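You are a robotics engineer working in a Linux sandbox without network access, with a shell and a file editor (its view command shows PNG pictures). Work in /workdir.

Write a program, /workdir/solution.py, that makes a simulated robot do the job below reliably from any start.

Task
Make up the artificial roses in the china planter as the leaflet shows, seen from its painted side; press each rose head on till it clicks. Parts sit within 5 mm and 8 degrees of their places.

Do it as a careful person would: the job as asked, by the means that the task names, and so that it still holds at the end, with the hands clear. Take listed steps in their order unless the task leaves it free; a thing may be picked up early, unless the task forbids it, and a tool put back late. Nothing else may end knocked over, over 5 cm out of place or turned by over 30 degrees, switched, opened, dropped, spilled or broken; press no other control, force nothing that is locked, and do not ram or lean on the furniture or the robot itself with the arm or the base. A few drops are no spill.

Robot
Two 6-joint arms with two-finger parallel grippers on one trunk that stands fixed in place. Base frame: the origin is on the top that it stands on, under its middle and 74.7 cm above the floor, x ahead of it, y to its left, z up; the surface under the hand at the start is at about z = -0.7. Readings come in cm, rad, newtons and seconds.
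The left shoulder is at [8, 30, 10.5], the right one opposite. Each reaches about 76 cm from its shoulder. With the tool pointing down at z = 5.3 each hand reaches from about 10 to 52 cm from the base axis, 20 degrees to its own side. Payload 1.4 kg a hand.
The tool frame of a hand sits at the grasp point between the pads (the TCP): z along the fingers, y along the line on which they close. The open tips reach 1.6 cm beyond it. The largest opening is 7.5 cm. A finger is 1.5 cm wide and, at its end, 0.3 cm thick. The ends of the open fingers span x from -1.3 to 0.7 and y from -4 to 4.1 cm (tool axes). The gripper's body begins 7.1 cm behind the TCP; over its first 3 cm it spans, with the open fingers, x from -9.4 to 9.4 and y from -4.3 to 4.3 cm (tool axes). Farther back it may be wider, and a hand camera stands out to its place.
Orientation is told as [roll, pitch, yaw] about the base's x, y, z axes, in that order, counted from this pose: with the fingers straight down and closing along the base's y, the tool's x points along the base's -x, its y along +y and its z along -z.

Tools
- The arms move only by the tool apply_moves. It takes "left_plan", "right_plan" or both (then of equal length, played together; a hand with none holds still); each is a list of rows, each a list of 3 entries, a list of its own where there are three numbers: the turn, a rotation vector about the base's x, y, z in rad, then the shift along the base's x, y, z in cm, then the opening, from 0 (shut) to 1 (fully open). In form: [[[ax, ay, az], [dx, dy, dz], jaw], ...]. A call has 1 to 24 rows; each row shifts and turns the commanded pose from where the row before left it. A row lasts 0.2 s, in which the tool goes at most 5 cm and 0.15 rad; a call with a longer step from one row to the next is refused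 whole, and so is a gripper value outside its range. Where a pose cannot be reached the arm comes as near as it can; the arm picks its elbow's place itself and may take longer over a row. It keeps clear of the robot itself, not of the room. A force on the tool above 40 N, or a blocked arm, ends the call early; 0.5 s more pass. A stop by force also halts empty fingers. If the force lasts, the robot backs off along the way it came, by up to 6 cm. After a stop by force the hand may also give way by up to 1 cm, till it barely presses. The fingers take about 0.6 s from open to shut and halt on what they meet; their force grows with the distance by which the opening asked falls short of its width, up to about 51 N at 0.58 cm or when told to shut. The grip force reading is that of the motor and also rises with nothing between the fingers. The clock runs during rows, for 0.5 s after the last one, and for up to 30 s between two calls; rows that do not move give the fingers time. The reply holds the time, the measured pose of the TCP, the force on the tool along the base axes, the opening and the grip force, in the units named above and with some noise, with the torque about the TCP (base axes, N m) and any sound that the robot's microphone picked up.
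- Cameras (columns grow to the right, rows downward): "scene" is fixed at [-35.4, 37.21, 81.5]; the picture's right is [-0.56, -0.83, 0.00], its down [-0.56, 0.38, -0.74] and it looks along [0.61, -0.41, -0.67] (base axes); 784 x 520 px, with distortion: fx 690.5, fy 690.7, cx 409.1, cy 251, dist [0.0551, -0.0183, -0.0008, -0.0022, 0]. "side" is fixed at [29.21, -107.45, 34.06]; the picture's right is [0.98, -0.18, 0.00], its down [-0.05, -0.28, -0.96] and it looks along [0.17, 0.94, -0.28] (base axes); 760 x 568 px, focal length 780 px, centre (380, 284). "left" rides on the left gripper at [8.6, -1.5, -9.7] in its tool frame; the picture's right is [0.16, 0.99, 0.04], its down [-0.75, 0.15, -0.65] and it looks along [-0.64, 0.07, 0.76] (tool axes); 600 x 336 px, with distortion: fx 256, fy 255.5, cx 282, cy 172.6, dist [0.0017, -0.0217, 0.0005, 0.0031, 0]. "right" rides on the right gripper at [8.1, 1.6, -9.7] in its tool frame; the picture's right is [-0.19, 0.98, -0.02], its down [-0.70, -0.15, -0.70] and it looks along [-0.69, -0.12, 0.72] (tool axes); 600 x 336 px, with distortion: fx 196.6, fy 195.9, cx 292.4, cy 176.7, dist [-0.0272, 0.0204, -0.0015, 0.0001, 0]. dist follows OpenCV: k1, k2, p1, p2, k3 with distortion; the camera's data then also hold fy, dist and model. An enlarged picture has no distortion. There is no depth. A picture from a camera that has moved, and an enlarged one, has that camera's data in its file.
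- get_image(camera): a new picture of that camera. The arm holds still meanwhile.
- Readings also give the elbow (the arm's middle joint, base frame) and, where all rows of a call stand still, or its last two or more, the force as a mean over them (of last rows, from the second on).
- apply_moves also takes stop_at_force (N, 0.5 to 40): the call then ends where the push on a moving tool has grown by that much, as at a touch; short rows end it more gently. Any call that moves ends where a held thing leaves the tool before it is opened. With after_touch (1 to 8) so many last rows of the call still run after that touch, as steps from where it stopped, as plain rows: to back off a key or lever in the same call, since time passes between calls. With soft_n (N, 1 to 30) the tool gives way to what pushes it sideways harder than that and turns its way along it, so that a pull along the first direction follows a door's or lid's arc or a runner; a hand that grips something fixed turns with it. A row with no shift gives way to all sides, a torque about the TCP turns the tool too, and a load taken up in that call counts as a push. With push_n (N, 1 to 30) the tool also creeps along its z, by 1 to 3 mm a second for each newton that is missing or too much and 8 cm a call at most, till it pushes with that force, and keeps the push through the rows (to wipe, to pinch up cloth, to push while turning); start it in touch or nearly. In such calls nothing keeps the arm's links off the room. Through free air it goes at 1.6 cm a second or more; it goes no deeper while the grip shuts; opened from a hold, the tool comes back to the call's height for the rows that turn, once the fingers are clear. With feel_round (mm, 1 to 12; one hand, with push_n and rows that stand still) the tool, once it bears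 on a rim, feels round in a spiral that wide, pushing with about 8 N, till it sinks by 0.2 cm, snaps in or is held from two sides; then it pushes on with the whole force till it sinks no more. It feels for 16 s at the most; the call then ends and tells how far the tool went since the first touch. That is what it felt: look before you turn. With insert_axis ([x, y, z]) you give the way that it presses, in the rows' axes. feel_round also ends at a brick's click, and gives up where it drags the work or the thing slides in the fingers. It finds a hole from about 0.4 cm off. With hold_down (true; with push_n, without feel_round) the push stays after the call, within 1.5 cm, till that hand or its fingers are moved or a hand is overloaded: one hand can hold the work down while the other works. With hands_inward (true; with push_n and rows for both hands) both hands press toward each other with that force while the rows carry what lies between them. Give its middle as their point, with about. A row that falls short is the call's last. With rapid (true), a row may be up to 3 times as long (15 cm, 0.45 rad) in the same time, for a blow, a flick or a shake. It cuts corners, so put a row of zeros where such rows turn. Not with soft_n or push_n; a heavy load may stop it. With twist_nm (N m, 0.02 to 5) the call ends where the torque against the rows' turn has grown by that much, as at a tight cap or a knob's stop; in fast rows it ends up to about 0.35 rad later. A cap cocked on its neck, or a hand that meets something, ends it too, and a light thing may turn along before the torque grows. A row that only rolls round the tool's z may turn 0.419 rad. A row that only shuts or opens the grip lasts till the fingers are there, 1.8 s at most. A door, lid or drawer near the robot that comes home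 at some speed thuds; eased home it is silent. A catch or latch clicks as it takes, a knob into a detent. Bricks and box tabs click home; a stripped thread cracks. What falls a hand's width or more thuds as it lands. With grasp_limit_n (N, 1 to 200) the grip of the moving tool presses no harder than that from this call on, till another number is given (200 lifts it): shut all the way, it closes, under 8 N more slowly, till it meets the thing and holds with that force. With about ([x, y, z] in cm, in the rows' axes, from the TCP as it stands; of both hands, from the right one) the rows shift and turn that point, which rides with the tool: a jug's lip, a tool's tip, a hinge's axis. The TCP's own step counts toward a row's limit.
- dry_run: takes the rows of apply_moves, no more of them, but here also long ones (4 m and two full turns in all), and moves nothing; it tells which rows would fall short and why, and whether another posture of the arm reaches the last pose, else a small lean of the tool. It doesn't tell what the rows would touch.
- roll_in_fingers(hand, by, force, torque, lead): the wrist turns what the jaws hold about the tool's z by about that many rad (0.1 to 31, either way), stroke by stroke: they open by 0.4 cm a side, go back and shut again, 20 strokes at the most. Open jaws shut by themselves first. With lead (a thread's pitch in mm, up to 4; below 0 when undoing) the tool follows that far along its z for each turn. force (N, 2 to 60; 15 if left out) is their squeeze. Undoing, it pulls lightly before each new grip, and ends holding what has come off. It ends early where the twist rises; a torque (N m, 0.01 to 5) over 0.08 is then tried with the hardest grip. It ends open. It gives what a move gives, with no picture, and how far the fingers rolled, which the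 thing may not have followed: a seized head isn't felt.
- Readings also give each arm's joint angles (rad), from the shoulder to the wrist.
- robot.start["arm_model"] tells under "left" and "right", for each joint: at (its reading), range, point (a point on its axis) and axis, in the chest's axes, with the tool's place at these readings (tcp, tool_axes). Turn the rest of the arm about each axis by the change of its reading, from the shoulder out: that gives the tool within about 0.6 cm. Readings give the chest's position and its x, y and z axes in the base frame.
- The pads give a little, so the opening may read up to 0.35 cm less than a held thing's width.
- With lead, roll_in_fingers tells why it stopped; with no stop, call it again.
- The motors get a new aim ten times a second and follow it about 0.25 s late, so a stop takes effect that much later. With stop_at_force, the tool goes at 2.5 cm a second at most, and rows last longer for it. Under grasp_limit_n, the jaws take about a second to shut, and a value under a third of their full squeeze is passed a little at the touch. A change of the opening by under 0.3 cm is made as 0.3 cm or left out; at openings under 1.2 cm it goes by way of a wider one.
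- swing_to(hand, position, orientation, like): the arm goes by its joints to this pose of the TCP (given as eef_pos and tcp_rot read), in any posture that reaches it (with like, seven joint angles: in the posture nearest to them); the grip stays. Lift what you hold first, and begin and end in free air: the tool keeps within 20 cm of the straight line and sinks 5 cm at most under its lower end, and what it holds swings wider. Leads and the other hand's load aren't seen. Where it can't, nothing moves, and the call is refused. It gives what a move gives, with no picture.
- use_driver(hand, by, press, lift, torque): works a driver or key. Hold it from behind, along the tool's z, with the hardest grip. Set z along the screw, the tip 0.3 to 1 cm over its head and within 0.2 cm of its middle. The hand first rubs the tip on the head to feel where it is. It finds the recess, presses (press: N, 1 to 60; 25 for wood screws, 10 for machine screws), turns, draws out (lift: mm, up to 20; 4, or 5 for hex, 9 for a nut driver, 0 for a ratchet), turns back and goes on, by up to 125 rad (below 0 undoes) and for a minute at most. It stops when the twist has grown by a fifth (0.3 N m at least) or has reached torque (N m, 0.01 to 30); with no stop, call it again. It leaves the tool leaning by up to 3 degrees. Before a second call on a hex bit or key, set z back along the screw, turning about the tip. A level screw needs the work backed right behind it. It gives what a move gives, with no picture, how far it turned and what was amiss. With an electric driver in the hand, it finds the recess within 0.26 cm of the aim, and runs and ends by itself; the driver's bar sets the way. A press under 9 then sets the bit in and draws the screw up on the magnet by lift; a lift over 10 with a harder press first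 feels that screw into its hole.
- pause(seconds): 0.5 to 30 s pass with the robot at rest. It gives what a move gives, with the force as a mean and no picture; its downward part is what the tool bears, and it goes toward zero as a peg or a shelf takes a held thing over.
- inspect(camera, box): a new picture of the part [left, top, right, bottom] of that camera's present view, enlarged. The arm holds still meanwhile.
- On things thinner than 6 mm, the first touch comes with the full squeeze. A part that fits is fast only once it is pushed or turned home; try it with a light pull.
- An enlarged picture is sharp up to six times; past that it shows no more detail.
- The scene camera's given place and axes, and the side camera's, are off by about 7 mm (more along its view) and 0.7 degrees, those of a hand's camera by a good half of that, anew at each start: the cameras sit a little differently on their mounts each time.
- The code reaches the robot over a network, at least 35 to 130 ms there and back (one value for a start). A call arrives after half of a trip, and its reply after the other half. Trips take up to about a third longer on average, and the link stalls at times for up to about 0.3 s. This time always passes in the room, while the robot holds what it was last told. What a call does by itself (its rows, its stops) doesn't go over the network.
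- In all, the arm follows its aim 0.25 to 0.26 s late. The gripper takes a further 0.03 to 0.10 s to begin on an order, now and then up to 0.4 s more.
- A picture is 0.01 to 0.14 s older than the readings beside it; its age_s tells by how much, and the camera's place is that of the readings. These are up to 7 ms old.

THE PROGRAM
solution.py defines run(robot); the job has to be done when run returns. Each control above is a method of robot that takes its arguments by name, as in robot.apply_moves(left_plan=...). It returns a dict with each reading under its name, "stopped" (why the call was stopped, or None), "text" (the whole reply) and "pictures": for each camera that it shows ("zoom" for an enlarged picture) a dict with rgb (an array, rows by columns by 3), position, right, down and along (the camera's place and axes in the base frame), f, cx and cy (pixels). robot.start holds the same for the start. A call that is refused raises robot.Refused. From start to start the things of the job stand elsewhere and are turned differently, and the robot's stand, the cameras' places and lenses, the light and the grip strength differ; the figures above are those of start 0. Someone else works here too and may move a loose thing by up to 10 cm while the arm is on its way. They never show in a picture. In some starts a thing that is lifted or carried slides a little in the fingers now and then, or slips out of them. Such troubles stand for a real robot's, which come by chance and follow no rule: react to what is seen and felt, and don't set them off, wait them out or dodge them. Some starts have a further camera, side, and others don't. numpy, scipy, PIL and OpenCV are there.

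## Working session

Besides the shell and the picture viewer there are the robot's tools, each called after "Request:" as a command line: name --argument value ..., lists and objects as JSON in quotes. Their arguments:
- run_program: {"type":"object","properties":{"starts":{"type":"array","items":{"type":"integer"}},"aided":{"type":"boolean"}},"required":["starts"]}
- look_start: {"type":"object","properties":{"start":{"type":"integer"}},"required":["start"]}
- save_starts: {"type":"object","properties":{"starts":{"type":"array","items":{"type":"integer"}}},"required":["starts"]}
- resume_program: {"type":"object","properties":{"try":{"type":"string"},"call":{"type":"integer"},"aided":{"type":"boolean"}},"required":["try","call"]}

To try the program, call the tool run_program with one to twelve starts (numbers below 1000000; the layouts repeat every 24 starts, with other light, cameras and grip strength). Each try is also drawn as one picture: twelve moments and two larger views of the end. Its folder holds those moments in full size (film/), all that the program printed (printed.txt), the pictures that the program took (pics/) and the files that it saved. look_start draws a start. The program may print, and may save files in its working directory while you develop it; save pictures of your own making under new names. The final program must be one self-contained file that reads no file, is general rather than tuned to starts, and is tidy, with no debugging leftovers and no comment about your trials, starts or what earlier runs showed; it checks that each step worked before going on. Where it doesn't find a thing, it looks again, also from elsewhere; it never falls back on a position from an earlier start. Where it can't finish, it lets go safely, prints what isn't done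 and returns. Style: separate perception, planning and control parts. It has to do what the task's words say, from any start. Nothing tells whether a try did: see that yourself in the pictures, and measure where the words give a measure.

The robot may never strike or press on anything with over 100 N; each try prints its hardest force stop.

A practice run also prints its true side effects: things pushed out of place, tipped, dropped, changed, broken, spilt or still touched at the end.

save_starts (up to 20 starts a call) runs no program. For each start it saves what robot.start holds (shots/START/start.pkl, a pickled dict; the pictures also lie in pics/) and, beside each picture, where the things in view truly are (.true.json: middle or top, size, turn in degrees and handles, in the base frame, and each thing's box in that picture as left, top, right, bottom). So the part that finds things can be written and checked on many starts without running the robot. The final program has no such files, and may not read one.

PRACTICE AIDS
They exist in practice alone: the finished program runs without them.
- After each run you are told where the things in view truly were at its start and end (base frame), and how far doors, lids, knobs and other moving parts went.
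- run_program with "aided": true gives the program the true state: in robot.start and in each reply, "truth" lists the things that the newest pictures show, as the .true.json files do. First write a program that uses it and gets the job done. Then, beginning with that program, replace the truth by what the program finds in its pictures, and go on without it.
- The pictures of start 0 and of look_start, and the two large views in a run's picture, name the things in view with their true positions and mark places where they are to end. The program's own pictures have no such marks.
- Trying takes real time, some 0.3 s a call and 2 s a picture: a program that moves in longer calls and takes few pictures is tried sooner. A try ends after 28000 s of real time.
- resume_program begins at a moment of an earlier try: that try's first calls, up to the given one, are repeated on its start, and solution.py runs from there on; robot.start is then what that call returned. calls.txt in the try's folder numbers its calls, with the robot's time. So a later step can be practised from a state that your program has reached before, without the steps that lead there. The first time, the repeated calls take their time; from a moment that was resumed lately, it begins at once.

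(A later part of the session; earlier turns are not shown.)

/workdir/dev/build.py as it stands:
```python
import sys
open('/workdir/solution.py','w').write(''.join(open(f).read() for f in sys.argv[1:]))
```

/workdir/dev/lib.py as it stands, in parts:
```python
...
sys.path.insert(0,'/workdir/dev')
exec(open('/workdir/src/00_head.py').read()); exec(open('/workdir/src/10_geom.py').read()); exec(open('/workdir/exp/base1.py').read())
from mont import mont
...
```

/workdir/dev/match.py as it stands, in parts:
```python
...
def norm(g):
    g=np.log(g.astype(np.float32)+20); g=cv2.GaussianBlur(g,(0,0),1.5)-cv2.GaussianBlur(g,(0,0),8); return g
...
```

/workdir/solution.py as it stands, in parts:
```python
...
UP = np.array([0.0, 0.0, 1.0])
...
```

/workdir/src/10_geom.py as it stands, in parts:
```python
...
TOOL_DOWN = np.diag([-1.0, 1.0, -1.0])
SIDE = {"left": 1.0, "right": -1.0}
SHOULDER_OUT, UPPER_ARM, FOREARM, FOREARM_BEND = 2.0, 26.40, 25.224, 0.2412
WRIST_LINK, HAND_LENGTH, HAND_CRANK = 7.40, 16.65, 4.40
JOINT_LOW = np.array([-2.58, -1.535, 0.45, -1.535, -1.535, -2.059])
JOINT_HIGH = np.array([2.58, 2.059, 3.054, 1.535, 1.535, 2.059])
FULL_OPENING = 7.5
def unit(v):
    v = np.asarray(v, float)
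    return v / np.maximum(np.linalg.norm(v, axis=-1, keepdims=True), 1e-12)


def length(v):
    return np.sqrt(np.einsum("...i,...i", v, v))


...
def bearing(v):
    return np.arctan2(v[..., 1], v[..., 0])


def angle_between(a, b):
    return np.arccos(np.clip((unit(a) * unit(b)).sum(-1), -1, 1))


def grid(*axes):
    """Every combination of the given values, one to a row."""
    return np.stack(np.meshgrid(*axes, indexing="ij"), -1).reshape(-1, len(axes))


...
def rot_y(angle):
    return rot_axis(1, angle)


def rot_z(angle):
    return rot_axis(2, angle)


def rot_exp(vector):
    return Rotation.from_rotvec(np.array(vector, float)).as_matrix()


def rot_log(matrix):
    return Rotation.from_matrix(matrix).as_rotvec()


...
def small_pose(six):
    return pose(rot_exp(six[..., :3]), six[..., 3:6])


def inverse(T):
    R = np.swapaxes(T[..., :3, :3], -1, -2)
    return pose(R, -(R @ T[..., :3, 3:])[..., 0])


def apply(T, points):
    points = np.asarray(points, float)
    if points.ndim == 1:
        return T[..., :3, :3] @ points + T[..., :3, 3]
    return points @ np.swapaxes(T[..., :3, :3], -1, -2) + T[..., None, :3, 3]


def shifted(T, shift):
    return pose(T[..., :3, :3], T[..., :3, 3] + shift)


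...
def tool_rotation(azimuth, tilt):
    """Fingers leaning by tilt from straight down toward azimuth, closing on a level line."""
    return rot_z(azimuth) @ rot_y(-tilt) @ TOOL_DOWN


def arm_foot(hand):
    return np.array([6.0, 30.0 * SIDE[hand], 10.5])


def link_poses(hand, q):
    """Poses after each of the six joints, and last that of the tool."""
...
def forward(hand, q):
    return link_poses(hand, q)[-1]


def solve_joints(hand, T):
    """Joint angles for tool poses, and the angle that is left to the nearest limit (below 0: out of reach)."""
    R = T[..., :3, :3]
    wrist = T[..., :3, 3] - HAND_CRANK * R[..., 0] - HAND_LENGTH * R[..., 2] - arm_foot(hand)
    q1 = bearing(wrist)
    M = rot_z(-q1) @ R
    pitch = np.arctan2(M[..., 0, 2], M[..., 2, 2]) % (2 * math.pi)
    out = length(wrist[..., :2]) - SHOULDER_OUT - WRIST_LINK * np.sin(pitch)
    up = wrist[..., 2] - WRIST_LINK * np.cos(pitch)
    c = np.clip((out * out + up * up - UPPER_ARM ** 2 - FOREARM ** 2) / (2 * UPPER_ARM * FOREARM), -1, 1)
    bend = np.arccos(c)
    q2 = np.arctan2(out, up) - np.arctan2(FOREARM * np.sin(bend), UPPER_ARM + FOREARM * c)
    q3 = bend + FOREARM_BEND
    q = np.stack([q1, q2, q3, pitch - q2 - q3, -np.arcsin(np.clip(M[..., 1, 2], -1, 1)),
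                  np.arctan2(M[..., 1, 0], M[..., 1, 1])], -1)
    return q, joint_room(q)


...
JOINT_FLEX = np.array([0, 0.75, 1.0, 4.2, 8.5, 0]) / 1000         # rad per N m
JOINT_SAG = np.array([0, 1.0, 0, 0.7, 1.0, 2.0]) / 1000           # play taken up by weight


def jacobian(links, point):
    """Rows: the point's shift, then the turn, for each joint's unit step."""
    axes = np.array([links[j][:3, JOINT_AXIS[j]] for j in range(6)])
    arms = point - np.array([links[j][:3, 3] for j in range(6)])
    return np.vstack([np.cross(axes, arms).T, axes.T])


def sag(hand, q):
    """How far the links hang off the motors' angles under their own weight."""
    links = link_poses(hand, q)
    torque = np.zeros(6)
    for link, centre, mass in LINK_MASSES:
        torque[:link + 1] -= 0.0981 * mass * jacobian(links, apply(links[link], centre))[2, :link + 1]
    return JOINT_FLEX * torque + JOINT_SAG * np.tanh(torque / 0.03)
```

```bash
cd /workdir && cat > src/00_head.py <<'EOF'
"""Makes up the rose planter kit: block, stems, leaves and rose heads, in the leaflet's order.

Both arms are calibrated on the leaflet, which also gives the order of the colours. The hand
cameras then survey the table. Each part is fitted by one hand while the other one watches.
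"""
import math

import cv2
import numpy as np
from scipy import ndimage
from scipy.optimize import least_squares, linear_sum_assignment
from scipy.sparse.csgraph import dijkstra
from scipy.spatial.distance import cdist
from scipy.spatial.transform import Rotation

RANDOM = np.random.default_rng(1)


class Trouble(Exception):
    """A step did not go as planned; the caller looks again and tries anew."""
EOF
cat > src/12_body.py <<'EOF'


# ---- The robot's shape: balls (x, y, z, radius) on its links, and the fingers as wedges ----

UPPER_ARM_BALLS = np.linspace([0, 0, 0, 4.8], [0, 0, 26.4, 4.8], 6)
FOREARM_BALLS = np.linspace([-5.8, 0, 1.4, 4.8], [0, 0, 25.2, 4.5], 6)
WRIST_BALLS = np.array([[-7, 0, 7.4, 5.2], [0, 0, 3.5, 4.0]])
PALM_BALLS = np.vstack([np.linspace([-4.4, 0, -17, 3.8], [-4.4, 0, -10, 3.8], 3), [[-8.3, 0, -9.8, 2.1]],
                        grid([-8, -4.4, -0.8], [-2.9, 0, 2.9], [-6.9], [2.2])])
FINGER_BALLS = np.array([[0.4, 0.1, 1.3, 0.32], [-0.4, 0.1, 1.3, 0.32], [0.3, 0.2, 0.4, 0.42],
                         [-1.2, 0.2, 0.4, 0.42], [0.1, 0.4, -0.9, 0.6], [-1.2, 0.4, -0.9, 0.6],
                         [-2.4, 0.4, -0.9, 0.6], [-0.1, 0.7, -2.4, 0.85], [-2, 0.7, -2.4, 0.85],
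                         [-3.8, 0.7, -2.4, 0.85], [-0.5, 1.3, -4.2, 1.4], [-3, 1.3, -4.2, 1.4],
                         [-5.6, 1.3, -4.4, 1.4], [-1, 1.5, -6, 1.7], [-4.4, 1.5, -6, 1.7], [-8, 1.5, -6, 1.7]])
FINGER_SIDES = [[0, -1, 0, 0.1], [1, 0, 0, 0.85], [-1, 0, 1, 2.4]]         # inside: n . p <= d
FINGER_WEDGES = np.array([FINGER_SIDES + [[0, 0, 1, 1.75], [0, 0, -1, 1.6], [0, 1, 0.19, 0.7]],
                          FINGER_SIDES + [[0, 0, 1, -1.6], [0, 0, -1, 7.0], [0, 1, 0.46, 0.3]]])
STAND_BALLS = np.vstack([np.linspace([0, 0, 10, 2.5], [0, 0, 70, 2.5], 16), [[0, 0, 3, 6.5]],
                         grid([6], [-30, 30], [3, 8], [5]), grid([6], [-37, -23, 23, 37], [0], [4.5])])


def arm_balls(hand, q, opening, mount):
    """Centres and radii of the balls that cover an arm; those of the two fingers come last."""
    links = link_poses(hand, q)
    camera = np.r_[apply(mount, (0, 0, -1.1)), 2.0]
    stalk = np.linspace([0, 0.5 * camera[1], -12.3, 1.2], camera - [1.8, 0, 0.4, 0.8], 4)
    finger = FINGER_BALLS + [0, opening / 2, 0, 0]
    groups = ((1, UPPER_ARM_BALLS), (2, FOREARM_BALLS), (3, WRIST_BALLS),
              (6, np.vstack([PALM_BALLS, camera, stalk, finger, finger * [1, -1, 1, 1]])))
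    return (np.concatenate([apply(links[link], balls[:, :3]) for link, balls in groups], -2),
            np.concatenate([balls[:, 3] for _, balls in groups]))


def finger_wedges(tool, opening):
    """Bounding planes of both fingers, in the frame in which the tool's pose is given."""
    wedges = []
    for side in (1, -1):
        normals = (FINGER_WEDGES[..., :3] * [1, side, 1]) @ tool[:3, :3].T
        reach = FINGER_WEDGES[..., 3] + normals @ apply(tool, (0, side * opening / 2, 0))
        wedges.extend(np.concatenate([normals, reach[..., None]], -1))
    return wedges


def first_hit(eye, rays, balls=None, wedges=()):
    """How far each unit ray from the eye gets before it meets a ball or a wedge."""
    reach = np.full(len(rays), np.inf)
    if balls is not None:
        along = rays @ (balls[:, :3] - eye).T
        inside = balls[:, 3] ** 2 - length(balls[:, :3] - eye) ** 2 + along ** 2
        entry = along - np.sqrt(np.maximum(inside, 0))
        reach = np.where((inside > 0) & (entry > 1.5), entry, np.inf).min(1)
    for planes in wedges:
        rate = rays @ planes[:, :3].T + 1e-12
        crossing = (planes[:, 3] - planes[:, :3] @ eye) / rate
        entry, leave = np.where(rate < 0, crossing, 0).max(1), np.where(rate > 0, crossing, np.inf).min(1)
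        reach = np.where(entry < leave, np.minimum(reach, entry), reach)
    return reach
EOF
cat > src/20_view.py <<'EOF'


# =============================================================================================
# Perception
# =============================================================================================

class View:
    """An undistorted picture, its camera's pose, and the robot's parts that may stand in its way."""

    def __init__(self, picture, camera, hand=None, balls=None, wedges=()):
        self.rgb = np.ascontiguousarray(picture["rgb"])
        self.f, self.centre = picture["f"], np.array([picture["cx"], picture["cy"]]) - 0.5
        self.size = np.array(self.rgb.shape[1::-1])
        self.camera, self.hand, self.balls, self.wedges = camera, hand, balls, wedges

    @property
    def eye(self):
        return self.camera[:3, 3]

    @property
    def matrix(self):
        return np.array([[self.f, 0, self.centre[0]], [0, self.f, self.centre[1]], [0, 0, 1]])

    def project(self, points):
        local = (points - self.eye) @ self.camera[:3, :3]
        return np.clip(self.f * local[..., :2] / np.maximum(local[..., 2:], 1e-6) + self.centre, -9999, 9999)

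    def rays(self, pixels):
        return unit(np.c_[(pixels - self.centre) / self.f, np.ones(len(pixels))]) @ self.camera[:3, :3].T

    def frames(self, pixels, border=0):
        return ((pixels >= border) & (pixels <= self.size - 1 - border)).all(-1)

    def shows(self, points, border=0):
        reach = first_hit(self.eye, unit(points - self.eye), self.balls, self.wedges)
        return self.frames(self.project(points), border) & (reach > length(points - self.eye))

    def pixels_per_cm(self, point):
        return self.f / max((point - self.eye) @ self.camera[:3, 2], 1.0)

    def free_range(self):
        """For each pixel, the distance at which the robot blocks the view."""
        columns, rows = np.arange(1.5, self.size[0] + 1.5, 4), np.arange(1.5, self.size[1] + 1.5, 4)
        reach = first_hit(self.eye, self.rays(grid(rows, columns)[:, ::-1]), self.balls, self.wedges)
        coarse = np.minimum(reach, 999).reshape(len(rows), len(columns)).astype(np.float32)
        return cv2.resize(coarse, None, fx=4, fy=4, interpolation=cv2.INTER_NEAREST)[:self.size[1], :self.size[0]]

    def cut(self, points, margin, detail):
        """The part of the picture round some points, with at most detail pixels a cm; None if it is outside."""
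        scale, pixels = self.pixels_per_cm(points.mean(0)), self.project(points)
        low = np.clip(pixels.min(0) - margin * scale, 0, self.size).astype(int)
        high = np.clip(pixels.max(0) + margin * scale, 0, self.size).astype(int)
        factor = min(1.0, detail / scale)
        if ((high - low) * factor).min() < 8:
            return None
        rgb = cv2.resize(self.rgb[low[1]:high[1], low[0]:high[0]], None, fx=factor, fy=factor,
                         interpolation=cv2.INTER_AREA)
        cx, cy = (self.centre + 0.5 - low) * factor
        return View(dict(rgb=rgb, f=self.f * factor, cx=cx, cy=cy), self.camera, self.hand, self.balls, self.wedges)


def sample(image, pixels):
    """Values of an image between its pixels, for a 2-D array of places."""
    return cv2.remap(image, pixels.astype(np.float32), None, cv2.INTER_LINEAR, borderMode=cv2.BORDER_REPLICATE)


def blur(image, sigma):
    return cv2.GaussianBlur(image.astype(np.float32), (0, 0), sigma)


def peak_offset(before, peak, after):
    return np.clip(0.5 * (before - after) / np.minimum(before - 2 * peak + after, -1e-9), -1, 1)
EOF
cat > src/25_leaflet.py <<'EOF'


# ---- The leaflet: sheet coordinates run from its top left corner, x to the right and y down ----

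SHEET = np.array([43.7, 31.2])
SHEET_LEAN = math.radians(30)
SHEET_POINTS = grid(np.linspace(2, 41.7, 4), np.linspace(2, 29.2, 3), [0])
SHEET_INK = ((1.6, 0.7, 23.0, 2.65, 0.5), (1.6, 6.5, 14.3, 10.6, 0.35), (16.7, 5.9, 27.0, 9.2, 0.8),
             (32.4, 9.2, 39.2, 10.2, 0.35), (4.2, 18.2, 11.5, 19.2, 0.35), (6.2, 14.9, 9.8, 16.8, 0.3),
             (18.0, 18.1, 25.6, 19.1, 0.35), (32.4, 18.4, 39.2, 19.4, 0.35), (6.5, 24.6, 9.3, 26.5, 0.75),
             (17.6, 26.6, 26.1, 27.9, 0.8), (17.3, 27.9, 26.5, 29.7, 0.35), (18.2, 22.7, 25.7, 26.6, 0.3),
             (29.7, 25.1, 42.0, 28.0, 0.65), (29.1, 21.6, 37.5, 22.5, 0.4), (1.2, 3.4, 1.8, 4.8, 0.5),
             (15.2, 3.4, 16.0, 4.8, 0.6), (29.1, 3.4, 29.9, 4.8, 0.6), (1.1, 12.6, 2.0, 14.0, 0.6),
             (15.2, 12.6, 16.0, 14.0, 0.6), (29.1, 12.6, 29.9, 14.0, 0.6), (1.1, 21.7, 1.9, 23.1, 0.5),
             (24.1, 12.6, 28.6, 13.8, 0.4), (38.1, 12.6, 42.5, 13.8, 0.4), (26.9, 3.8, 28.7, 4.4, 0.8))
SHEET_ROSES = grid(np.linspace(31.05, 40.6, 5), [26.55], [0])       # "from above", left to right
SHEET_DETAIL = 12                                                     # pixels a cm of a flattened sheet


def sheet_pose(centre, facing):
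    """Pose of a sheet that is read by someone who looks toward the bearing facing."""
    R = rot_z(facing) @ rot_y(SHEET_LEAN) @ np.array([[0, 0, 1], [-1, 0, 0], [0, -1, 0]])
    return pose(R, centre - R @ np.r_[SHEET / 2, 0])


def sheet_to_picture(view, sheet):
    return view.matrix @ (inverse(view.camera) @ sheet)[:3][:, [0, 1, 3]]


def sheet_raster(detail, margin=0.0):
    """Takes the pixels of a flattened sheet to sheet coordinates."""
    return np.array([[1 / detail, 0, -margin], [0, 1 / detail, -margin], [0, 0, 1]])


def flatten(image, homography, detail, margin=0.0):
    size = tuple(int(v) for v in (SHEET + 2 * margin) * detail)
    return cv2.warpPerspective(image, homography @ sheet_raster(detail, margin), size,
                               flags=cv2.WARP_INVERSE_MAP | cv2.INTER_LINEAR, borderMode=cv2.BORDER_REPLICATE)


def print_pattern(grey, fine, coarse):
    level = np.log(grey.astype(np.float32) + 40)
    return blur(level, fine) - blur(level, coarse)


def sheet_layout(detail):
    """A rough drawing of where the leaflet has ink."""
    drawing = np.full(((SHEET * 12).astype(int))[::-1], 200, np.float32)
    for left, top, right, bottom, ink in SHEET_INK:
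        drawing[round(top * 12):round(bottom * 12), round(left * 12):round(right * 12)] = 200 * (1 - ink)
    return flatten(blur(drawing, 5 / detail), np.diag([12.0, 12.0, 1.0]), detail)


def search_sheet(view, sheets, margin):
    """Slides the leaflet's layout over each of some planes. Gives the best score and its homography."""
    detail, grey = 2.5, blur(view.rgb.mean(2), max(0.5, view.f / 330))
    layout, best = print_pattern(sheet_layout(detail), 1, 5)[2:-2, 2:-2], (0.0, None)
    for sheet in sheets:
        homography = sheet_to_picture(view, sheet)
        flat = print_pattern(flatten(grey, homography, detail, margin), 1, 5)
        _, score, _, place = cv2.minMaxLoc(cv2.matchTemplate(flat, layout, cv2.TM_CCOEFF_NORMED))
        shift = (np.array(place) - 2) / detail - margin
        if score > best[0]:
            best = score, homography @ np.array([[1, 0, shift[0]], [0, 1, shift[1]], [0, 0, 1]])
    return best


def align_sheet(view, homography, model):
    """Bends a homography till the picture matches a model of the sheet, drawn at 4 pixels a cm."""
    grey, margin = blur(view.rgb.mean(2), max(0.5, view.f / 500)), 4.0
    for fine in (3.0, 1.2):
        flat = print_pattern(flatten(grey, homography, 4, margin), fine, 8)
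        warp = np.float32([[1, 0, 4 * margin + 3], [0, 1, 4 * margin + 3], [0, 0, 1]])
        try:
            score, warp = cv2.findTransformECC(print_pattern(model, fine, 8)[3:-3, 3:-3], flat, warp,
                                               cv2.MOTION_HOMOGRAPHY, (3, 40, 1e-4), None, 1)
        except cv2.error:
            return 0.0, homography
        homography = homography @ sheet_raster(4, margin) @ warp @ np.linalg.inv(sheet_raster(4, -0.75))
    return score, homography


def match_sheet(view, homography, reference):
    """Pairs of sheet coordinates and pixels, from patches of a flattened reference picture."""
    half, slack = 11, 5
    wanted = print_pattern(reference, 1.0, 5)
    corners = cv2.goodFeaturesToTrack(blur(reference, 1.3), 150, 0.03, 15, blockSize=9)[:, 0].astype(int)
    corners = corners[((corners >= half + slack) & (corners < np.array(wanted.shape[::-1]) - half - slack)).all(1)]
    for _ in range(2):
        flat, pairs = print_pattern(flatten(view.rgb.mean(2), homography, SHEET_DETAIL), 1.0, 5), []
        for x, y in corners:
            wide = half + slack
            score = cv2.matchTemplate(flat[y - wide:y + wide + 1, x - wide:x + wide + 1],
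                                      wanted[y - half:y + half + 1, x - half:x + half + 1], cv2.TM_CCOEFF_NORMED)
            j, i = np.unravel_index(score.argmax(), score.shape)
            if score[j, i] > 0.88 and min(i, j) > 0 and max(i, j) < 2 * slack:
                pairs.append([[x, y], [x + i - slack + peak_offset(*score[j, i - 1:i + 2]),
                                       y + j - slack + peak_offset(*score[j - 1:j + 2, i])]])
        if len(pairs) < 20:
            return None
        places, found = np.swapaxes(np.array(pairs, float) / SHEET_DETAIL, 0, 1)
        pixels = cv2.perspectiveTransform(found[None], homography)[0]
        homography, agree = cv2.findHomography(places, pixels, cv2.RANSAC, 0.8)
        if homography is None or agree.sum() < 18:
            return None
    return places[agree[:, 0] > 0], pixels[agree[:, 0] > 0]


def sheet_in_camera(view, places, pixels):
    """The sheet's pose in the camera's frame, and what is left of the pixels' errors."""
    points = np.c_[places, np.zeros(len(places))]
    _, turn, shift = cv2.solvePnP(points, np.ascontiguousarray(pixels), view.matrix, None)
    errors = cv2.projectPoints(points, turn, shift, view.matrix, None)[0][:, 0] - pixels
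    return pose(rot_exp(turn.ravel()), shift.ravel()), errors.ravel()


def sheet_from_homography(view, homography):
    places = np.ascontiguousarray(SHEET_POINTS[:, :2])
    return view.camera @ sheet_in_camera(view, places, cv2.perspectiveTransform(places[None], homography)[0])[0]


def true_sheet_poses(sightings):
    """Poses of the sheet in each camera, once the reference picture's own skew is taken out."""
    def solved(skew):
        warp = np.array([[1 + skew[0], skew[1], 0], [skew[1], 1 - skew[0], 0], [skew[2] / 50, skew[3] / 50, 1]])
        return [sheet_in_camera(view, cv2.perspectiveTransform(places[None] - SHEET / 2, warp)[0] + SHEET / 2, pixels)
                for view, places, pixels in sightings]

    skew = gauss_newton(lambda x: np.concatenate([errors for _, errors in solved(x)]), 4, step=1e-3)
    return [seen for seen, _ in solved(skew)]


def gauss_newton(residuals, count, rounds=3, step=1e-5):
    x = np.zeros(count)
    for _ in range(rounds):
        now = residuals(x)
        slopes = np.array([(residuals(x + step * d) - now) / step for d in np.eye(count)]).T
        x = x - np.linalg.lstsq(slopes, now, rcond=None)[0]
    return x


def calibrate(postures, seen, mounts, sheet):
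    """Fits each arm's joint offsets, camera mount and base play, and the sheet's pose and size.

    postures holds (hand, motor angles with sag, play) and seen the sheet's pose in that hand's camera.
    """
    spread = np.r_[[0.1] * 3, [8.0] * 3, 0.1, np.tile(np.r_[[0.03] * 6, [0.007] * 3, [0.4] * 3, 0.001], 2)]
    hands, angles, play = (np.array(column) for column in zip(*postures))
    middle = np.r_[SHEET / 2, 0]

    def unpack(x):
        return {hand: (own[:6], mounts[hand] @ small_pose(own[6:12]), JOINT_PLAY + np.r_[own[12], np.zeros(5)])
                for hand, own in zip(SIDE, x[7:].reshape(2, -1))}

    def errors(x):
        measured, rows = np.array(seen), np.zeros((len(seen), 6))
        measured[:, :3, 3] *= 1 + x[6]
        for hand, (offsets, mount, backlash) in unpack(x).items():
            own = hands == hand
            cameras = forward(hand, angles[own] + offsets - backlash * play[own]) @ mount
            miss = inverse(sheet @ small_pose(x[:6])) @ cameras @ measured[own]
            rows[own] = np.c_[rot_log(miss[:, :3, :3]) / 0.002, (apply(miss, middle) - middle) / 0.08]
        return rows

    weights = np.ones((len(seen), 1))
    for _ in range(2):
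        x = gauss_newton(lambda x: np.r_[(weights * errors(x)).ravel(), x / spread], len(spread))
        misfit = np.sqrt((errors(x) ** 2).mean(1, keepdims=True))
        weights = 1 / np.maximum(misfit / 1.5, 1)
    return unpack(x), sheet @ small_pose(x[:6]), 1 + x[6], float(np.median(misfit))
EOF
cat > src/40_space.py <<'EOF'


# =============================================================================================
# Planning
# =============================================================================================

FINGER_COUNT = 2 * len(FINGER_BALLS)
LINK_COUNT = len(UPPER_ARM_BALLS) + len(FOREARM_BALLS)
JOINT_LEVER = np.array([45.0, 40.0, 35.0, 25.0, 20.0, 14.0])     # cm that the hand travels for a rad
TRAVEL_MARGIN = 2.5


class Space:
    """The room that one arm has: solids, a floor, the rest of the robot, and what the hand carries."""

    def __init__(self, arm, solids, floor, others, opening, load=None):
        self.hand, self.mount, self.floor, self.others = arm.hand, arm.mount, floor, others
        self.opening, self.load = opening, np.zeros((0, 4)) if load is None else load
        frames = inverse(np.array([place for place, _, _ in solids]))
        self.axes = np.float32(frames[:, :3, :3].transpose(2, 1, 0).reshape(3, -1))
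        self.origins = np.float32(frames[:, :3, 3].T.ravel())
        self.halves = np.float32([half for _, half, _ in solids]).T.ravel()
        self.radii = np.float32([radius for _, _, radius in solids])

    def distance(self, points):
        """Distance from points to the nearest solid."""
        beyond = np.abs(np.float32(points.reshape(-1, 3)) @ self.axes + self.origins) - self.halves
        beyond = np.maximum(beyond, 0).reshape(len(beyond), 3, -1) ** 2
        return (np.sqrt(beyond[:, 0] + beyond[:, 1] + beyond[:, 2]) - self.radii).min(1).reshape(points.shape[:-1])

    def gaps(self, q):
        """For each posture: the gap round the arm, that under its fingers, and that round its load."""
        centres, radii = arm_balls(self.hand, q, self.opening, self.mount)
        gap, height = self.distance(centres) - radii, centres[..., 2] - radii - self.floor
        height[:, :len(UPPER_ARM_BALLS)] = np.inf
        gap = np.minimum(gap, self.robot_gap(centres, radii, LINK_COUNT))
        arm = np.minimum(gap.min(1), height[:, :-FINGER_COUNT].min(1))
        load = np.full(len(q), np.inf)
        if len(self.load):
            points, radii = apply(forward(self.hand, q), self.load[:, :3]), self.load[:, 3]
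            both = np.concatenate([centres[:, :LINK_COUNT], points], 1)
            own = self.robot_gap(both, np.r_[np.zeros(LINK_COUNT), radii], LINK_COUNT)[:, LINK_COUNT:]
            load = np.minimum(np.minimum(self.distance(points), points[..., 2] - self.floor) - radii, own).min(1)
        return arm, height[:, -FINGER_COUNT:].min(1), load

    def robot_gap(self, centres, radii, first):
        """Gap to the mast and the other arm and, from ball number first on, to this arm's foot and upper arm."""
        gap = length(centres[..., :2]) - np.where(centres[..., 2] < 9 + radii, 5.0, 2.5)
        if len(self.others):
            apart = cdist(centres.reshape(-1, 3), self.others[:, :3]) - self.others[:, 3] - 1.0
            gap = np.minimum(gap, apart.min(1).reshape(gap.shape))
        hand = centres[:, first:]
        foot = length(np.maximum(np.abs(hand - arm_foot(self.hand) * [1, 1, 0]) - [2.2, 9.0, 3.5], 0)) - 3.0
        shoulder, bone = centres[:, :1], centres[:, len(UPPER_ARM_BALLS) - 1, None] - centres[:, :1]
        along = np.clip(((hand - shoulder) * bone).sum(-1, keepdims=True) / UPPER_ARM ** 2, 0, 1)
        gap[:, first:] = np.minimum(gap[:, first:], np.minimum(foot, length(hand - shoulder - along * bone) - 4.6))
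        return gap - radii

    def clearance(self, q):
        return np.min(self.gaps(np.atleast_2d(q)), axis=0)

    def sees(self, eye, points, spare):
        """Whether the lines from the eye to the points pass all solids and the other arm."""
        steps = np.linspace(0.02, 0.97, 60)[:, None, None]
        clear = self.distance(points + steps * (eye - points)).min(0) > spare
        if len(self.others):
            clear &= first_hit(eye, unit(points - eye), self.others) > length(points - eye) - 0.5
        return clear


def travel(a, b):
    return length((a - b) * JOINT_LEVER)


def plan_path(space, start, goal):
    """Joint waypoints from start to goal that keep clear, or None. The margin tapers off at tight ends."""
    ends = np.array([start, goal])
    tools, tight = forward(space.hand, ends), np.minimum(space.clearance(ends), TRAVEL_MARGIN)

    def fits(q):
        away = np.stack([travel(q, start), travel(q, goal)], 1)
        needed = np.minimum((tight - 0.25 + 0.13 * np.maximum(away - 2, 0)).min(1), TRAVEL_MARGIN)
        return space.clearance(q) >= needed

    def passes(a, b):
        q = np.linspace(a, b, 3 + int(travel(a, b) / 1.5))
        return fits(q[2::5]).all() and fits(q).all()

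    if passes(start, goal):
        return [goal]
    nodes, verdicts = ends, {}
    for count in (12, 40, 120):
        shifts = RANDOM.normal([0, 0, 7], [5, 5, 5], (count, 2, 3)) * RANDOM.uniform(0.3, 1.5, (count, 2, 1))
        raised = solve_joints(space.hand, shifted(tools, shifts))[0].reshape(-1, 6)
        between = start + RANDOM.uniform(-0.1, 1.1, (2 * count, 1)) * (goal - start)
        between += RANDOM.normal([0, -0.45, 0, 0, 0, 0], [0.15, 0.35, 0.3, 0.3, 0.2, 0.2], between.shape)
        fresh = np.clip(np.vstack([raised, between]), JOINT_LOW + 0.1, JOINT_HIGH - 0.06)
        fresh = fresh[np.abs(solve_joints(space.hand, forward(space.hand, fresh))[0] - fresh).max(1) < 1e-3]
        nodes = np.vstack([nodes, fresh[fits(fresh)]])
        costs = travel(nodes[:, None], nodes[None]) + 10.0
        for (i, j), good in verdicts.items():
            costs[i, j] = costs[j, i] = costs[i, j] * good
        for _ in range(150):
            before, route = dijkstra(costs, indices=0, return_predecessors=True)[1], [1]
            if before[1] < 0:
                break
            while route[0] != 0:
                route.insert(0, before[route[0]])
            for i, j in zip(route, route[1:]):
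                if (i, j) not in verdicts:
                    verdicts[i, j] = passes(nodes[i], nodes[j])
                if not verdicts[i, j]:
                    costs[i, j] = costs[j, i] = 0
                    break
            else:
                return list(nodes[route[1:]])
    return None


def postures_facing(arm, eyes, points, opening, share=1.0, sway=0.45):
    """Random postures with the camera at the eyes and the points in its picture, clear of the fingers."""
    toward = points.mean(0) - eyes
    count, axis = len(eyes), arm.mount[:3, 2]
    tilt = np.arctan2(length(toward[:, :2]), -toward[:, 2]) - math.atan2(-axis[0], axis[2])
    R = tool_rotation(bearing(toward) + RANDOM.normal(0, sway, count), tilt + RANDOM.uniform(-0.25, 0.6, count))
    R = R @ rot_z(RANDOM.normal(0, 0.6 * sway, count))
    tools = pose(R, eyes - R @ arm.mount[:3, 3])
    q, room = solve_joints(arm.hand, tools)
    kept = np.flatnonzero((room > 0.08) & (length(wrist_centre(tools)[:, :2] - arm_foot(arm.hand)[:2]) > 9))
    local = apply(inverse(tools[kept]), points).reshape(-1, 3)
    lens = View(arm.lens, arm.mount, None, PALM_BALLS, finger_wedges(np.eye(4), opening))
    kept = kept[lens.shows(local, 12).reshape(len(kept), len(points)).mean(1) >= share]
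    return kept, q[kept]


def plan_calibration(space, arm, sheet, count):
    """Postures that show the leaflet and tell the most about the arm's errors, in a short tour."""
    points = apply(sheet, SHEET_POINTS)
    eyes = RANDOM.uniform([5, -15, space.floor + 3], [45, 50, 60], (6000, 3)) * [1, SIDE[arm.hand], 1]
    eyes = eyes[angle_between(points.mean(0) - eyes, sheet[:3, 2]) < 0.95]
    q = postures_facing(arm, eyes, points, space.opening, 0.75, 0.8)[1][:600]
    q = q[space.clearance(q) > TRAVEL_MARGIN]
    effects = []
    for posture in q:
        links = link_poses(arm.hand, posture)
        camera = links[-1] @ arm.mount
        R, lever = camera[:3, :3], points.mean(0) - camera[:3, 3]
        mount = np.block([[np.cross(R.T, lever).T * 0.007, R * 0.4], [R * 0.007, np.zeros((3, 3))]])
        effect = np.c_[jacobian(links, points.mean(0)) * 0.03, mount, np.diag([1, 1, 1, 0.02, 0.02, 0.02])]
        effects.append(effect / np.repeat([0.08, 0.002], 3)[:, None])
    effects, known, chosen = np.array(effects), np.eye(18), []
    for _ in range(min(count, len(q))):
        gain = np.linalg.slogdet(np.eye(6) + effects @ np.linalg.inv(known) @ effects.transpose(0, 2, 1))[1]
        gain[chosen] = -1
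        chosen.append(int(gain.argmax()))
        known = known + effects[chosen[-1]].T @ effects[chosen[-1]]
    return tour(arm.joints, q[chosen])


def tour(start, postures):
    left, order = list(postures), [start]
    while left:
        order.append(left.pop(int(np.argmin(travel(np.array(left), order[-1])))))
    return order[1:]


def plan_survey(spaces, arms, cells, count):
    """High postures for both arms from which every cell is seen well, from several sides."""
    options = []
    for arm, space in zip(arms, spaces):
        q = RANDOM.uniform([-1.9, -1.0, 0.6, 0.2, -0.7, -1.9], [1.9, 0.7, 2.0, 1.45, 0.7, 1.9], (900, 6))
        tools = forward(arm.hand, q)
        cameras = tools @ arm.mount
        good = ((cameras[:, 2, 2] < -0.3) & (cameras[:, 2, 3] < space.floor + 20)
                & (length(wrist_centre(tools)[:, :2] - arm_foot(arm.hand)[:2]) > 10)
                & (np.abs(solve_joints(arm.hand, tools)[0] - q).max(1) < 1e-3))
        good[good] = space.clearance(q[good]) > TRAVEL_MARGIN
        for posture, tool, camera in zip(q[good], tools[good], cameras[good]):
            palm = np.c_[apply(tool, PALM_BALLS[:, :3]), PALM_BALLS[:, 3]]
            view = View(arm.lens, camera, None, np.vstack([STAND_BALLS, palm]), finger_wedges(tool, space.opening))
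            rays = cells - view.eye
            worth = view.shows(cells, 10) * np.clip(1.6 - length(rays) / 55, 0, 1)
            options.append((arm, posture, worth, unit(rays)))
    covered, chosen = np.zeros(len(cells)), []
    novelty = np.array([worth for _, _, worth, _ in options])
    for _ in range(count):
        best = int((np.exp(-covered) - np.exp(-covered - novelty)).sum(1).argmax())
        covered, chosen = covered + novelty[best], chosen + [options[best]]
        for row, (_, _, _, rays) in zip(novelty, options):
            row *= np.where(options[best][2] > 0.2, np.clip(length(rays - options[best][3]) / 0.4, 0.2, 1), 1)
    return [tour(arm.joints, [posture for owner, posture, _, _ in chosen if owner is arm]) for arm in arms]
EOF
python3 - <<'EOF'
s=open('/workdir/src/10_geom.py').read()
s=s.replace('''def solve_joints(hand, T):''','''def wrist_centre(T):
    return apply(T, (-HAND_CRANK, 0, -HAND_LENGTH))


def solve_joints(hand, T):''').replace("wrist = T[..., :3, 3] - HAND_CRANK * R[..., 0] - HAND_LENGTH * R[..., 2] - arm_foot(hand)","wrist = wrist_centre(T) - arm_foot(hand)")
s=s.replace("# play taken up by weight\n","# play taken up by weight\nJOINT_PLAY = np.array([1.9, 0.4, 0.01, 0.3, 0.8, 0.6]) / 1000     # play taken up by motion\n")
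open('/workdir/src/10_geom.py','w').write(s)
EOF
cat > src/60_arm.py <<'EOF'


# =============================================================================================
# Control
# =============================================================================================

FRICTION_BAND = np.array([5.0, 11.0, 12.0, 12.5, 10.0, 5.5]) / 1000   # a joint trails its aim by this
JOINT_STIFFNESS = np.array([80.0, 80.0, 80.0, 10.0, 10.0, 10.0])      # N m per rad
AIM_TRIES = grid(*[np.linspace(-1, 1, 9)] * 3)
AIM_SCATTER = grid(*[(-0.05, 0.05)] * 3)


class Arm:
    """Moves one arm in calibrated coordinates, allowing for its friction, play and sag."""

    def __init__(self, robot, hand):
        self.robot, self.hand = robot, hand
        self.offsets, self.backlash, self.play = np.zeros(6), JOINT_PLAY, np.zeros(6)
        self.band = np.array([-FRICTION_BAND, FRICTION_BAND])
        self.jaw, self.read, self.heard = 1.0, None, ""
        self.take_reading(robot.start)
        self.aim = forward(hand, self.read)
        self.lens = robot.start["pictures"][hand]
        camera = pose(np.c_[self.lens["right"], self.lens["down"], self.lens["along"]], self.lens["position"])
        self.mount = inverse(self.aim) @ pose(rot_exp(rot_log(camera[:3, :3])), camera[:3, 3])

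    def take_reading(self, reply):
        rotation = Rotation.from_euler("xyz", reply[self.hand + "_tcp_rot"]).as_matrix() @ TOOL_DOWN
        q = solve_joints(self.hand, pose(rotation, reply[self.hand + "_eef_pos"]))[0]
        a, side = reply[self.hand + "_joint angles"], SIDE[self.hand]
        coarse = np.array([-side * a[0], a[1], a[3], a[4], -side * (a[5] - math.pi / 2), -side * a[6]])
        q = q if np.abs(q - coarse).max() < 0.05 else coarse
        if self.read is not None:
            self.play = np.clip(self.play + (q - self.read) / np.maximum(self.backlash, 1e-5), -1, 1)
        self.read = q
        self.width = float(reply[self.hand + "_gripper_width"])
        self.force = np.array(reply[self.hand + "_wrist_force"], float)

    @property
    def joints(self):
        return self.read + self.offsets + sag(self.hand, self.read) - self.backlash * self.play

    @property
    def pose(self):
        return forward(self.hand, self.joints)

    def balls(self):
        return np.column_stack(arm_balls(self.hand, self.joints, self.width, self.mount))

    def motor_angles(self, q):
        return q - self.offsets - sag(self.hand, q)

    def lead(self):
        """How far each joint's aim lies ahead of its reading."""
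        return solve_joints(self.hand, self.aim)[0] - self.read

    def send(self, aims, **options):
        """Plays a list of aims for the tool, one row each."""
        for first in range(0, len(aims), 24):
            rows, aim = [], self.aim
            for T in aims[first:first + 24]:
                turn = np.round(rot_log(T[:3, :3] @ aim[:3, :3].T), 3)
                shift = np.round(T[:3, 3] - aim[:3, 3], 2)
                aim = pose(rot_exp(turn) @ aim[:3, :3], aim[:3, 3] + shift)
                rows.append([turn.tolist(), shift.tolist(), self.jaw])
            try:
                reply = self.robot.apply_moves(**{self.hand + "_plan": rows}, **options)
            except self.robot.Refused as refusal:
                raise Trouble(f"a move of the {self.hand} arm was refused: {refusal}") from refusal
            self.aim = aim
            self.take_reading(reply)
            self.heard += " " + str(reply.get("heard", ""))
            if reply["stopped"] or any("out of reach" in key for key in reply):
                self.aim = forward(self.hand, self.read)
                raise Trouble(f"the {self.hand} arm stopped short: {reply['stopped'] or 'out of reach'}")

    def rows_along(self, corners, speed):
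        """Aims for a run through motor angles that eases in and out."""
        fine = np.vstack([np.linspace(a, b, 3 + int(np.abs(b - a).max() / 0.05))[:-1]
                          for a, b in zip(corners, corners[1:])] + [corners[-1]])
        change = np.diff(forward(self.hand, fine), axis=0)
        effort = np.max([length(change[:, :3, 3]) / 4.4, np.abs(np.diff(fine, axis=0)).max(1) / 0.2,
                         np.linalg.norm(change[:, :3, :3], axis=(1, 2)) / math.sqrt(2) / 0.135], axis=0)
        along = np.r_[0, np.cumsum(effort + 1e-6)] / speed
        pace = np.r_[0.5, np.ones(math.ceil(along[-1]) - 1), 0.5]
        marks = np.cumsum(pace) / pace.sum() * along[-1]
        rows = np.array([np.interp(marks, along, fine[:, j]) for j in range(6)]).T
        return list(forward(self.hand, np.clip(rows, JOINT_LOW + 0.012, JOINT_HIGH - 0.012)))

    def follow(self, path, speed=1.0, smooth=False):
        """Runs through joint-space waypoints, resting at each unless they lie on a smooth line."""
        corners = [solve_joints(self.hand, self.aim)[0]] + [self.motor_angles(q) for q in path]
        aims = []
        for run in [corners] if smooth else zip(corners, corners[1:]):
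            aims += self.rows_along(run, speed)
            aims.append(aims[-1])
        self.band += 0.3 * (np.array([-FRICTION_BAND, FRICTION_BAND]) - self.band)
        self.send(aims)

    def glide(self, target, speed=0.3):
        """Moves the tool to a pose on a straight line, each joint's aim leading by its friction."""
        start = self.pose
        shares = np.linspace(0, 1, 5)[:, None]
        turn = rot_log(target[:3, :3] @ start[:3, :3].T)
        line = pose(rot_exp(shares * turn) @ start[:3, :3], start[:3, 3] + shares * (target[:3, 3] - start[:3, 3]))
        q, room = solve_joints(self.hand, line)
        if room[1:].min() < -0.05:
            raise Trouble(f"a straight move of the {self.hand} arm is out of reach")
        steps = np.diff(q, axis=0)
        self.follow(np.vstack([q[0] + 0.1 * steps[0], q[1:]])
                    + 0.8 * FRICTION_BAND * np.tanh(np.vstack([steps[0], steps]) / 0.002), speed, smooth=True)

    def slide(self, shift, pace=1.0):
        """Shifts the aim along a straight line, pace cm a row."""
        count = max(1, math.ceil(length(shift) / pace))
        self.send([shifted(self.aim, shift * (k + 1) / count) for k in range(count)])

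    def nudge(self, shift, point=(0, 0, 0), weights=(1, 1, 0.5), pace=0.6):
        """Shifts a point of the tool, picking the aim that gets it there through the joints' friction."""
        links = link_poses(self.hand, self.read)
        response = jacobian(links, apply(links[-1], point))[:3]
        to_joints = np.linalg.inv(jacobian(links, links[-1][:3, 3]))[:, :3]
        lead, before, best = self.lead(), self.read, np.array(shift, float)
        for reach in (1.2, 0.35, 0.1, 0.03):
            tries = best + reach * AIM_TRIES
            leads = lead + (tries[:, None] + AIM_SCATTER) @ to_joints.T
            steps = leads - np.clip(leads, *self.band)
            slack = np.clip(steps, -self.backlash * (1 + self.play), self.backlash * (1 - self.play))
            misses = ((steps - slack) @ response.T - shift) * weights
            cost = (misses ** 2).sum(2).mean(1) + 1e-5 * (((leads - steps) / FRICTION_BAND) ** 2).sum(2).mean(1)
            best = tries[np.argmin(cost)]
        self.slide(best, pace)
        lead, step = self.lead(), self.read - before
        for row, sign in enumerate((-1, 1)):
            at_edge = (sign * step > 0.002 + 2 * self.backlash) | (sign * lead > sign * self.band[row])
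            limits = np.sort([sign * 0.1 * FRICTION_BAND, sign * 2.2 * FRICTION_BAND], axis=0)
            self.band[row] = np.clip(self.band[row] + 0.5 * at_edge * (lead - self.band[row]), *limits)

    def settle(self, target, point=(0, 0, 0), across=0.05, height=0.12, tries=6):
        """Brings a point of the tool to a place, within the given errors if it can."""
        for attempt in range(tries):
            miss = target - apply(self.pose, point)
            if length(miss[:2]) < across * (1 + 0.1 * attempt) and abs(miss[2]) < height:
                return True
            if attempt and length(self.force) > 9:
                break
            self.nudge(miss, point, (1, 1, min(1.0, 1.3 * across / height)))
        return False

    def set_opening(self, width, force=None, rows=3):
        self.jaw = float(np.clip(width / FULL_OPENING, 0, 1))
        self.send([self.aim] * rows, **({"grasp_limit_n": float(force)} if force else {}))

    def photograph(self, points=None, margin=0.0):
        """An undistorted picture from the hand's camera, enlarged round the points if some are given."""
        lens = View(self.lens, self.pose @ self.mount)
        low, high = np.zeros(2), lens.size
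        if points is not None:
            pixels = np.clip(lens.project(points), 0, lens.size)
            span = (np.ptp(pixels, axis=0) + 2 * margin * lens.pixels_per_cm(points.mean(0))) / lens.size
            span = np.clip(span.max(), 1 / 6, 1) * lens.size
            low = np.clip((pixels.min(0) + pixels.max(0) - span) / 2, 0, lens.size - span)
            high = low + span
        return self.robot.inspect(camera=self.hand, box=[round(v) for v in (*low, *high)])["pictures"]["zoom"]
EOF
```

```text
(no output)
```

```bash
cd /workdir && cat > src/65_station.py <<'EOF'


TALLEST_THING = 20.5
WORK_AREA = np.array([[-8.0, -76.0], [80.0, 74.0]])


class Station:
    """Both arms and what is known of the table: moves safely, and looks."""

    def __init__(self, robot):
        self.robot = robot
        self.arms = [Arm(robot, hand) for hand in SIDE]
        self.fixtures = [(pose(position=(80, 0, 0)), (30, 60, 29), 0.0)]
        self.floor, self.parts = TALLEST_THING, []

    def other(self, arm):
        return self.arms[self.arms[0] is arm]

    def space(self, arm, opening=None, without=(), load=None, alone=False):
        solids = self.fixtures + [solid for part in self.parts if part not in without for solid in part.solids()]
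        others = np.zeros((0, 4)) if alone else self.other(arm).balls()
        return Space(arm, solids, self.floor, others, arm.width if opening is None else opening, load)

    def view(self, arm, points=None, margin=0.0):
        balls = np.vstack([STAND_BALLS] + [each.balls()[:-FINGER_COUNT] for each in self.arms])
        wedges = [wedge for each in self.arms for wedge in finger_wedges(each.pose, each.width)]
        return View(arm.photograph(points, margin), arm.pose @ arm.mount, arm.hand, balls, wedges)

    def move(self, arm, q, speed=1.0, **how):
        path = plan_path(self.space(arm, **how), arm.joints, q)
        if path is None:
            raise Trouble(f"no free way for the {arm.hand} arm")
        arm.follow(path, speed)

    def rise(self):
        """Lifts both hands straight up over everything, leaning them no more than the reach demands."""
        for arm in self.arms:
            start, path = arm.pose, []
            axis = np.cross(unit(start[:3, 3] - arm_foot(arm.hand)), UP)
            leans = rot_exp(np.linspace(0, 1, 21)[:, None] * unit(axis)) @ start[:3, :3]
            for height in np.linspace(start[2, 3] + 1, self.floor + 5, 8):
                q, room = solve_joints(arm.hand, pose(leans, np.r_[start[:2, 3], height]))
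                path.append(q[np.argmax(np.minimum(room, 0.05))])
            arm.follow(path, 0.7, smooth=True)
            arm.jaw = 0.0

    def find_leaflet(self):
        """The sheet's rough pose, and a flattened picture of it."""
        planes = [sheet_pose(np.array([x, y, 13.0]), facing)
                  for x, y, facing in grid(np.arange(54, 92, 3.5), [-18, 0, 18], np.arange(-0.8, 0.81, 0.16))]
        for out, turn in ((16, 0.3), (20, 0.0), (24, 0.6)):
            found = []
            for arm in self.arms:
                side = SIDE[arm.hand]
                self.move(arm, solve_joints(arm.hand, pose(tool_rotation(-side * turn, 0.8), (40, side * out, 28)))[0])
                view = self.view(arm)
                score, homography = search_sheet(view, planes, 14.0)
                if score > 0.25:
                    sheet = sheet_from_homography(view, homography)
                    view = self.view(arm, apply(sheet, SHEET_POINTS), 5.0)
                    found.append((*align_sheet(view, sheet_to_picture(view, sheet), sheet_layout(4)), view))
            score, homography, view = max(found, key=lambda item: item[0], default=(0, None, None))
            if score > 0.55:
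                sheet = sheet_from_homography(view, homography)
                flat = flatten(view.rgb, sheet_to_picture(view, sheet), SHEET_DETAIL)
                return sheet, flat
        raise Trouble("the leaflet was not found")

    def calibrate_on_leaflet(self):
        """Finds the arms' errors from views of the leaflet. Gives the flattened pictures that each hand took."""
        sheet, reference = self.find_leaflet()
        reference = reference.mean(2)
        model = flatten(blur(reference, 1.3), np.linalg.inv(sheet_raster(SHEET_DETAIL)), 4)
        self.fixtures = leaflet_solids(sheet, 1.0, 5.0)
        sightings, postures, flats = [], [], {hand: [] for hand in SIDE}
        planes = [sheet @ pose(position=(0, 0, depth)) for depth in (-6, -3, 0, 3, 6)]
        for arm in self.arms * 3:
            if len(flats[arm.hand]) >= 7:
                continue
            for q in plan_calibration(self.space(arm), arm, sheet, 9 - len(flats[arm.hand])):
                try:
                    self.move(arm, q)
                except Trouble:
                    continue
                view = self.view(arm, apply(sheet, SHEET_POINTS), 3.0)
                homography = align_sheet(view, search_sheet(view, planes, 8.0)[1], model)[1]
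                pairs = match_sheet(view, homography, reference)
                if pairs is not None:
                    sightings.append((view, *pairs))
                    postures.append((arm.hand, arm.read + sag(arm.hand, arm.read), arm.play))
                    flats[arm.hand].append(flatten(view.rgb, cv2.findHomography(*pairs)[0], SHEET_DETAIL))
            self.park(arm)
        if min(map(len, flats.values())) < 4:
            raise Trouble("the leaflet could not be seen well enough")
        mounts = {arm.hand: arm.mount for arm in self.arms}
        errors, sheet, size, misfit = calibrate(postures, true_sheet_poses(sightings), mounts, sheet)
        for arm in self.arms:
            arm.offsets, arm.mount, arm.backlash = errors[arm.hand]
            note("calibrated", arm.hand, len(flats[arm.hand]), arm.offsets * 1000, arm.backlash[0] * 1000, arm.mount[:3, 3] - mounts[arm.hand][:3, 3])
        note("sheet", apply(sheet, np.r_[SHEET / 2, 0] * size), size * SHEET[0], misfit)
        self.fixtures = leaflet_solids(sheet, size, 0.6)
        self.sheet = sheet, size
        return flats

    def park(self, arm):
        self.move(arm, np.array([0.25 * SIDE[arm.hand], -0.55, 1.45, 1.4, 0, 0]))

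    def overview(self, count=12):
        """Pictures of the whole table from high up."""
        cells = grid(*[np.arange(low + 4, high, 6.0) for low, high in WORK_AREA.T], [2.0])
        for arm in self.arms:
            arm.jaw = 0.0
            self.park(arm)
        spaces, views = [self.space(arm, 0.0) for arm in self.arms], []
        for space in spaces:
            space.floor = TALLEST_THING
        for arm, postures in zip(self.arms, plan_survey(spaces, self.arms, cells, count)):
            for q in postures:
                try:
                    self.move(arm, q)
                except Trouble:
                    continue
                views.append(self.view(arm))
            self.park(arm)
        return views
EOF
cat >> src/25_leaflet.py <<'EOF'


def leaflet_solids(sheet, size, margin):
    """The leaflet with its stand, and the wall behind it."""
    half = SHEET / 2 * size
    wall = pose(position=(apply(sheet, grid([0, 2 * half[0]], [0], [0]))[:, 0].max() + 22, 0, 0))
    return [(sheet @ pose(position=(*half, 12)), (*half, 12), margin), (wall, (20, 200, 200), 0.0)]
EOF
cat > dev/hook.py <<'EOF'


import pickle, time
np.set_printoptions(precision=2, suppress=True, linewidth=220)
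_T0 = time.time()
def note(*a):
    print(f"[{time.time()-_T0:.0f}|{time.process_time():.0f}]", *[round(float(v), 2) if isinstance(v, (float, np.floating)) else v for v in a], file=open("notes.txt", "a"))
def pack(v):
    d = dict(v.__dict__); d["rgb"] = cv2.imencode(".png", d["rgb"])[1]; return d
EOF
cat > exp/s1.py <<'EOF'
def run(robot):
    st=Station(robot); st.rise(); note('risen'); flats=st.calibrate_on_leaflet(); views=st.overview(); note('surveyed',len(views))
    pickle.dump(dict(views=[pack(v) for v in views],flats={h:np.median(f,0).astype(np.uint8) for h,f in flats.items()},sheet=st.sheet,arms={a.hand:(a.offsets,a.mount,a.backlash,{k:v for k,v in a.lens.items()}) for a in st.arms}),open('log.pkl','wb'))
EOF
cat > dev/b.sh <<'EOF'
#!/bin/sh
cd /workdir; python3 dev/build.py src/*.py dev/hook.py "$@" && python3 -m py_compile solution.py
EOF
chmod +x dev/b.sh; dev/b.sh exp/s1.py
```

```text
(no output)
```

Request:
run_program --starts '[0]' --aided true

```text
start 0: the program ran to its end; ended at 134 s after 76 calls; force stops 0; side effects: none; picture: runs/023_start0/film.png
truly, at the start (base frame, cm): china planter middle [39.2, -20.8, 2.2], turned -81.0 degrees; stem block middle [23.0, -24.7, 2.4], turned -71.0 degrees; short flower stem middle [40.9, 13.1, 5.7], turned -80.0 degrees; medium flower stem middle [42.4, 5.0, 7.4], turned -80.0 degrees; leaf pair middle [50.2, 3.3, 0.2], turned -171.0 degrees; long flower stem middle [39.2, 21.3, 9.1], turned -80.0 degrees; leaf pair middle [14.9, 14.4, 0.2], turned 76.0 degrees; medium flower stem middle [40.2, 17.2, 7.4], turned -80.0 degrees; leaf pair middle [24.5, 30.1, 0.2], turned -115.0 degrees; short flower stem middle [41.6, 9.1, 5.7], turned -80.0 degrees; yellow rose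 head middle [50.1, -20.1, 1.0], turned 112.0 degrees; white rose head middle [63.2, -41.9, 1.0], turned 136.0 degrees; blue rose head middle [34.6, -36.6, 1.0], turned 9.0 degrees; red rose head middle [56.5, -33.3, 1.0], turned 170.0 degrees; pink rose head middle [31.6, -48.1, 1.0], turned -133.0 degrees; rose planter leaflet middle [67.7, -8.5, 13.1], turned -79.0 degrees
truly, at the end (base frame, cm): china planter middle [39.2, -20.8, 2.2], turned -81.0 degrees; stem block middle [23.0, -24.7, 2.4], turned -71.0 degrees; short flower stem middle [40.9, 13.1, 5.7], turned -80.0 degrees; medium flower stem middle [42.4, 5.0, 7.4], turned -80.0 degrees; leaf pair middle [50.2, 3.3, 0.2], turned -171.0 degrees; long flower stem middle [39.2, 21.3, 9.1], turned -80.0 degrees; leaf pair middle [14.9, 14.4, 0.2], turned 76.0 degrees; medium flower stem middle [40.2, 17.2, 7.4], turned -80.0 degrees; leaf pair middle [24.5, 30.1, 0.2], turned -115.0 degrees; short flower stem middle [41.6, 9.1, 5.7], turned -80.0 degrees; yellow rose head middle [50.1, -20.1, 1.0], turned 112.0 degrees; white rose head middle [63.2, -41.9, 1.0], turned 136.0 degrees; blue rose head middle [34.6, -36.6, 1.0], turned 9.0 degrees; red rose head middle [56.5, -33.3, 1.0], turned 170.0 degrees; pink rose head middle [31.6, -48.1, 1.0], turned -133.0 degrees
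```

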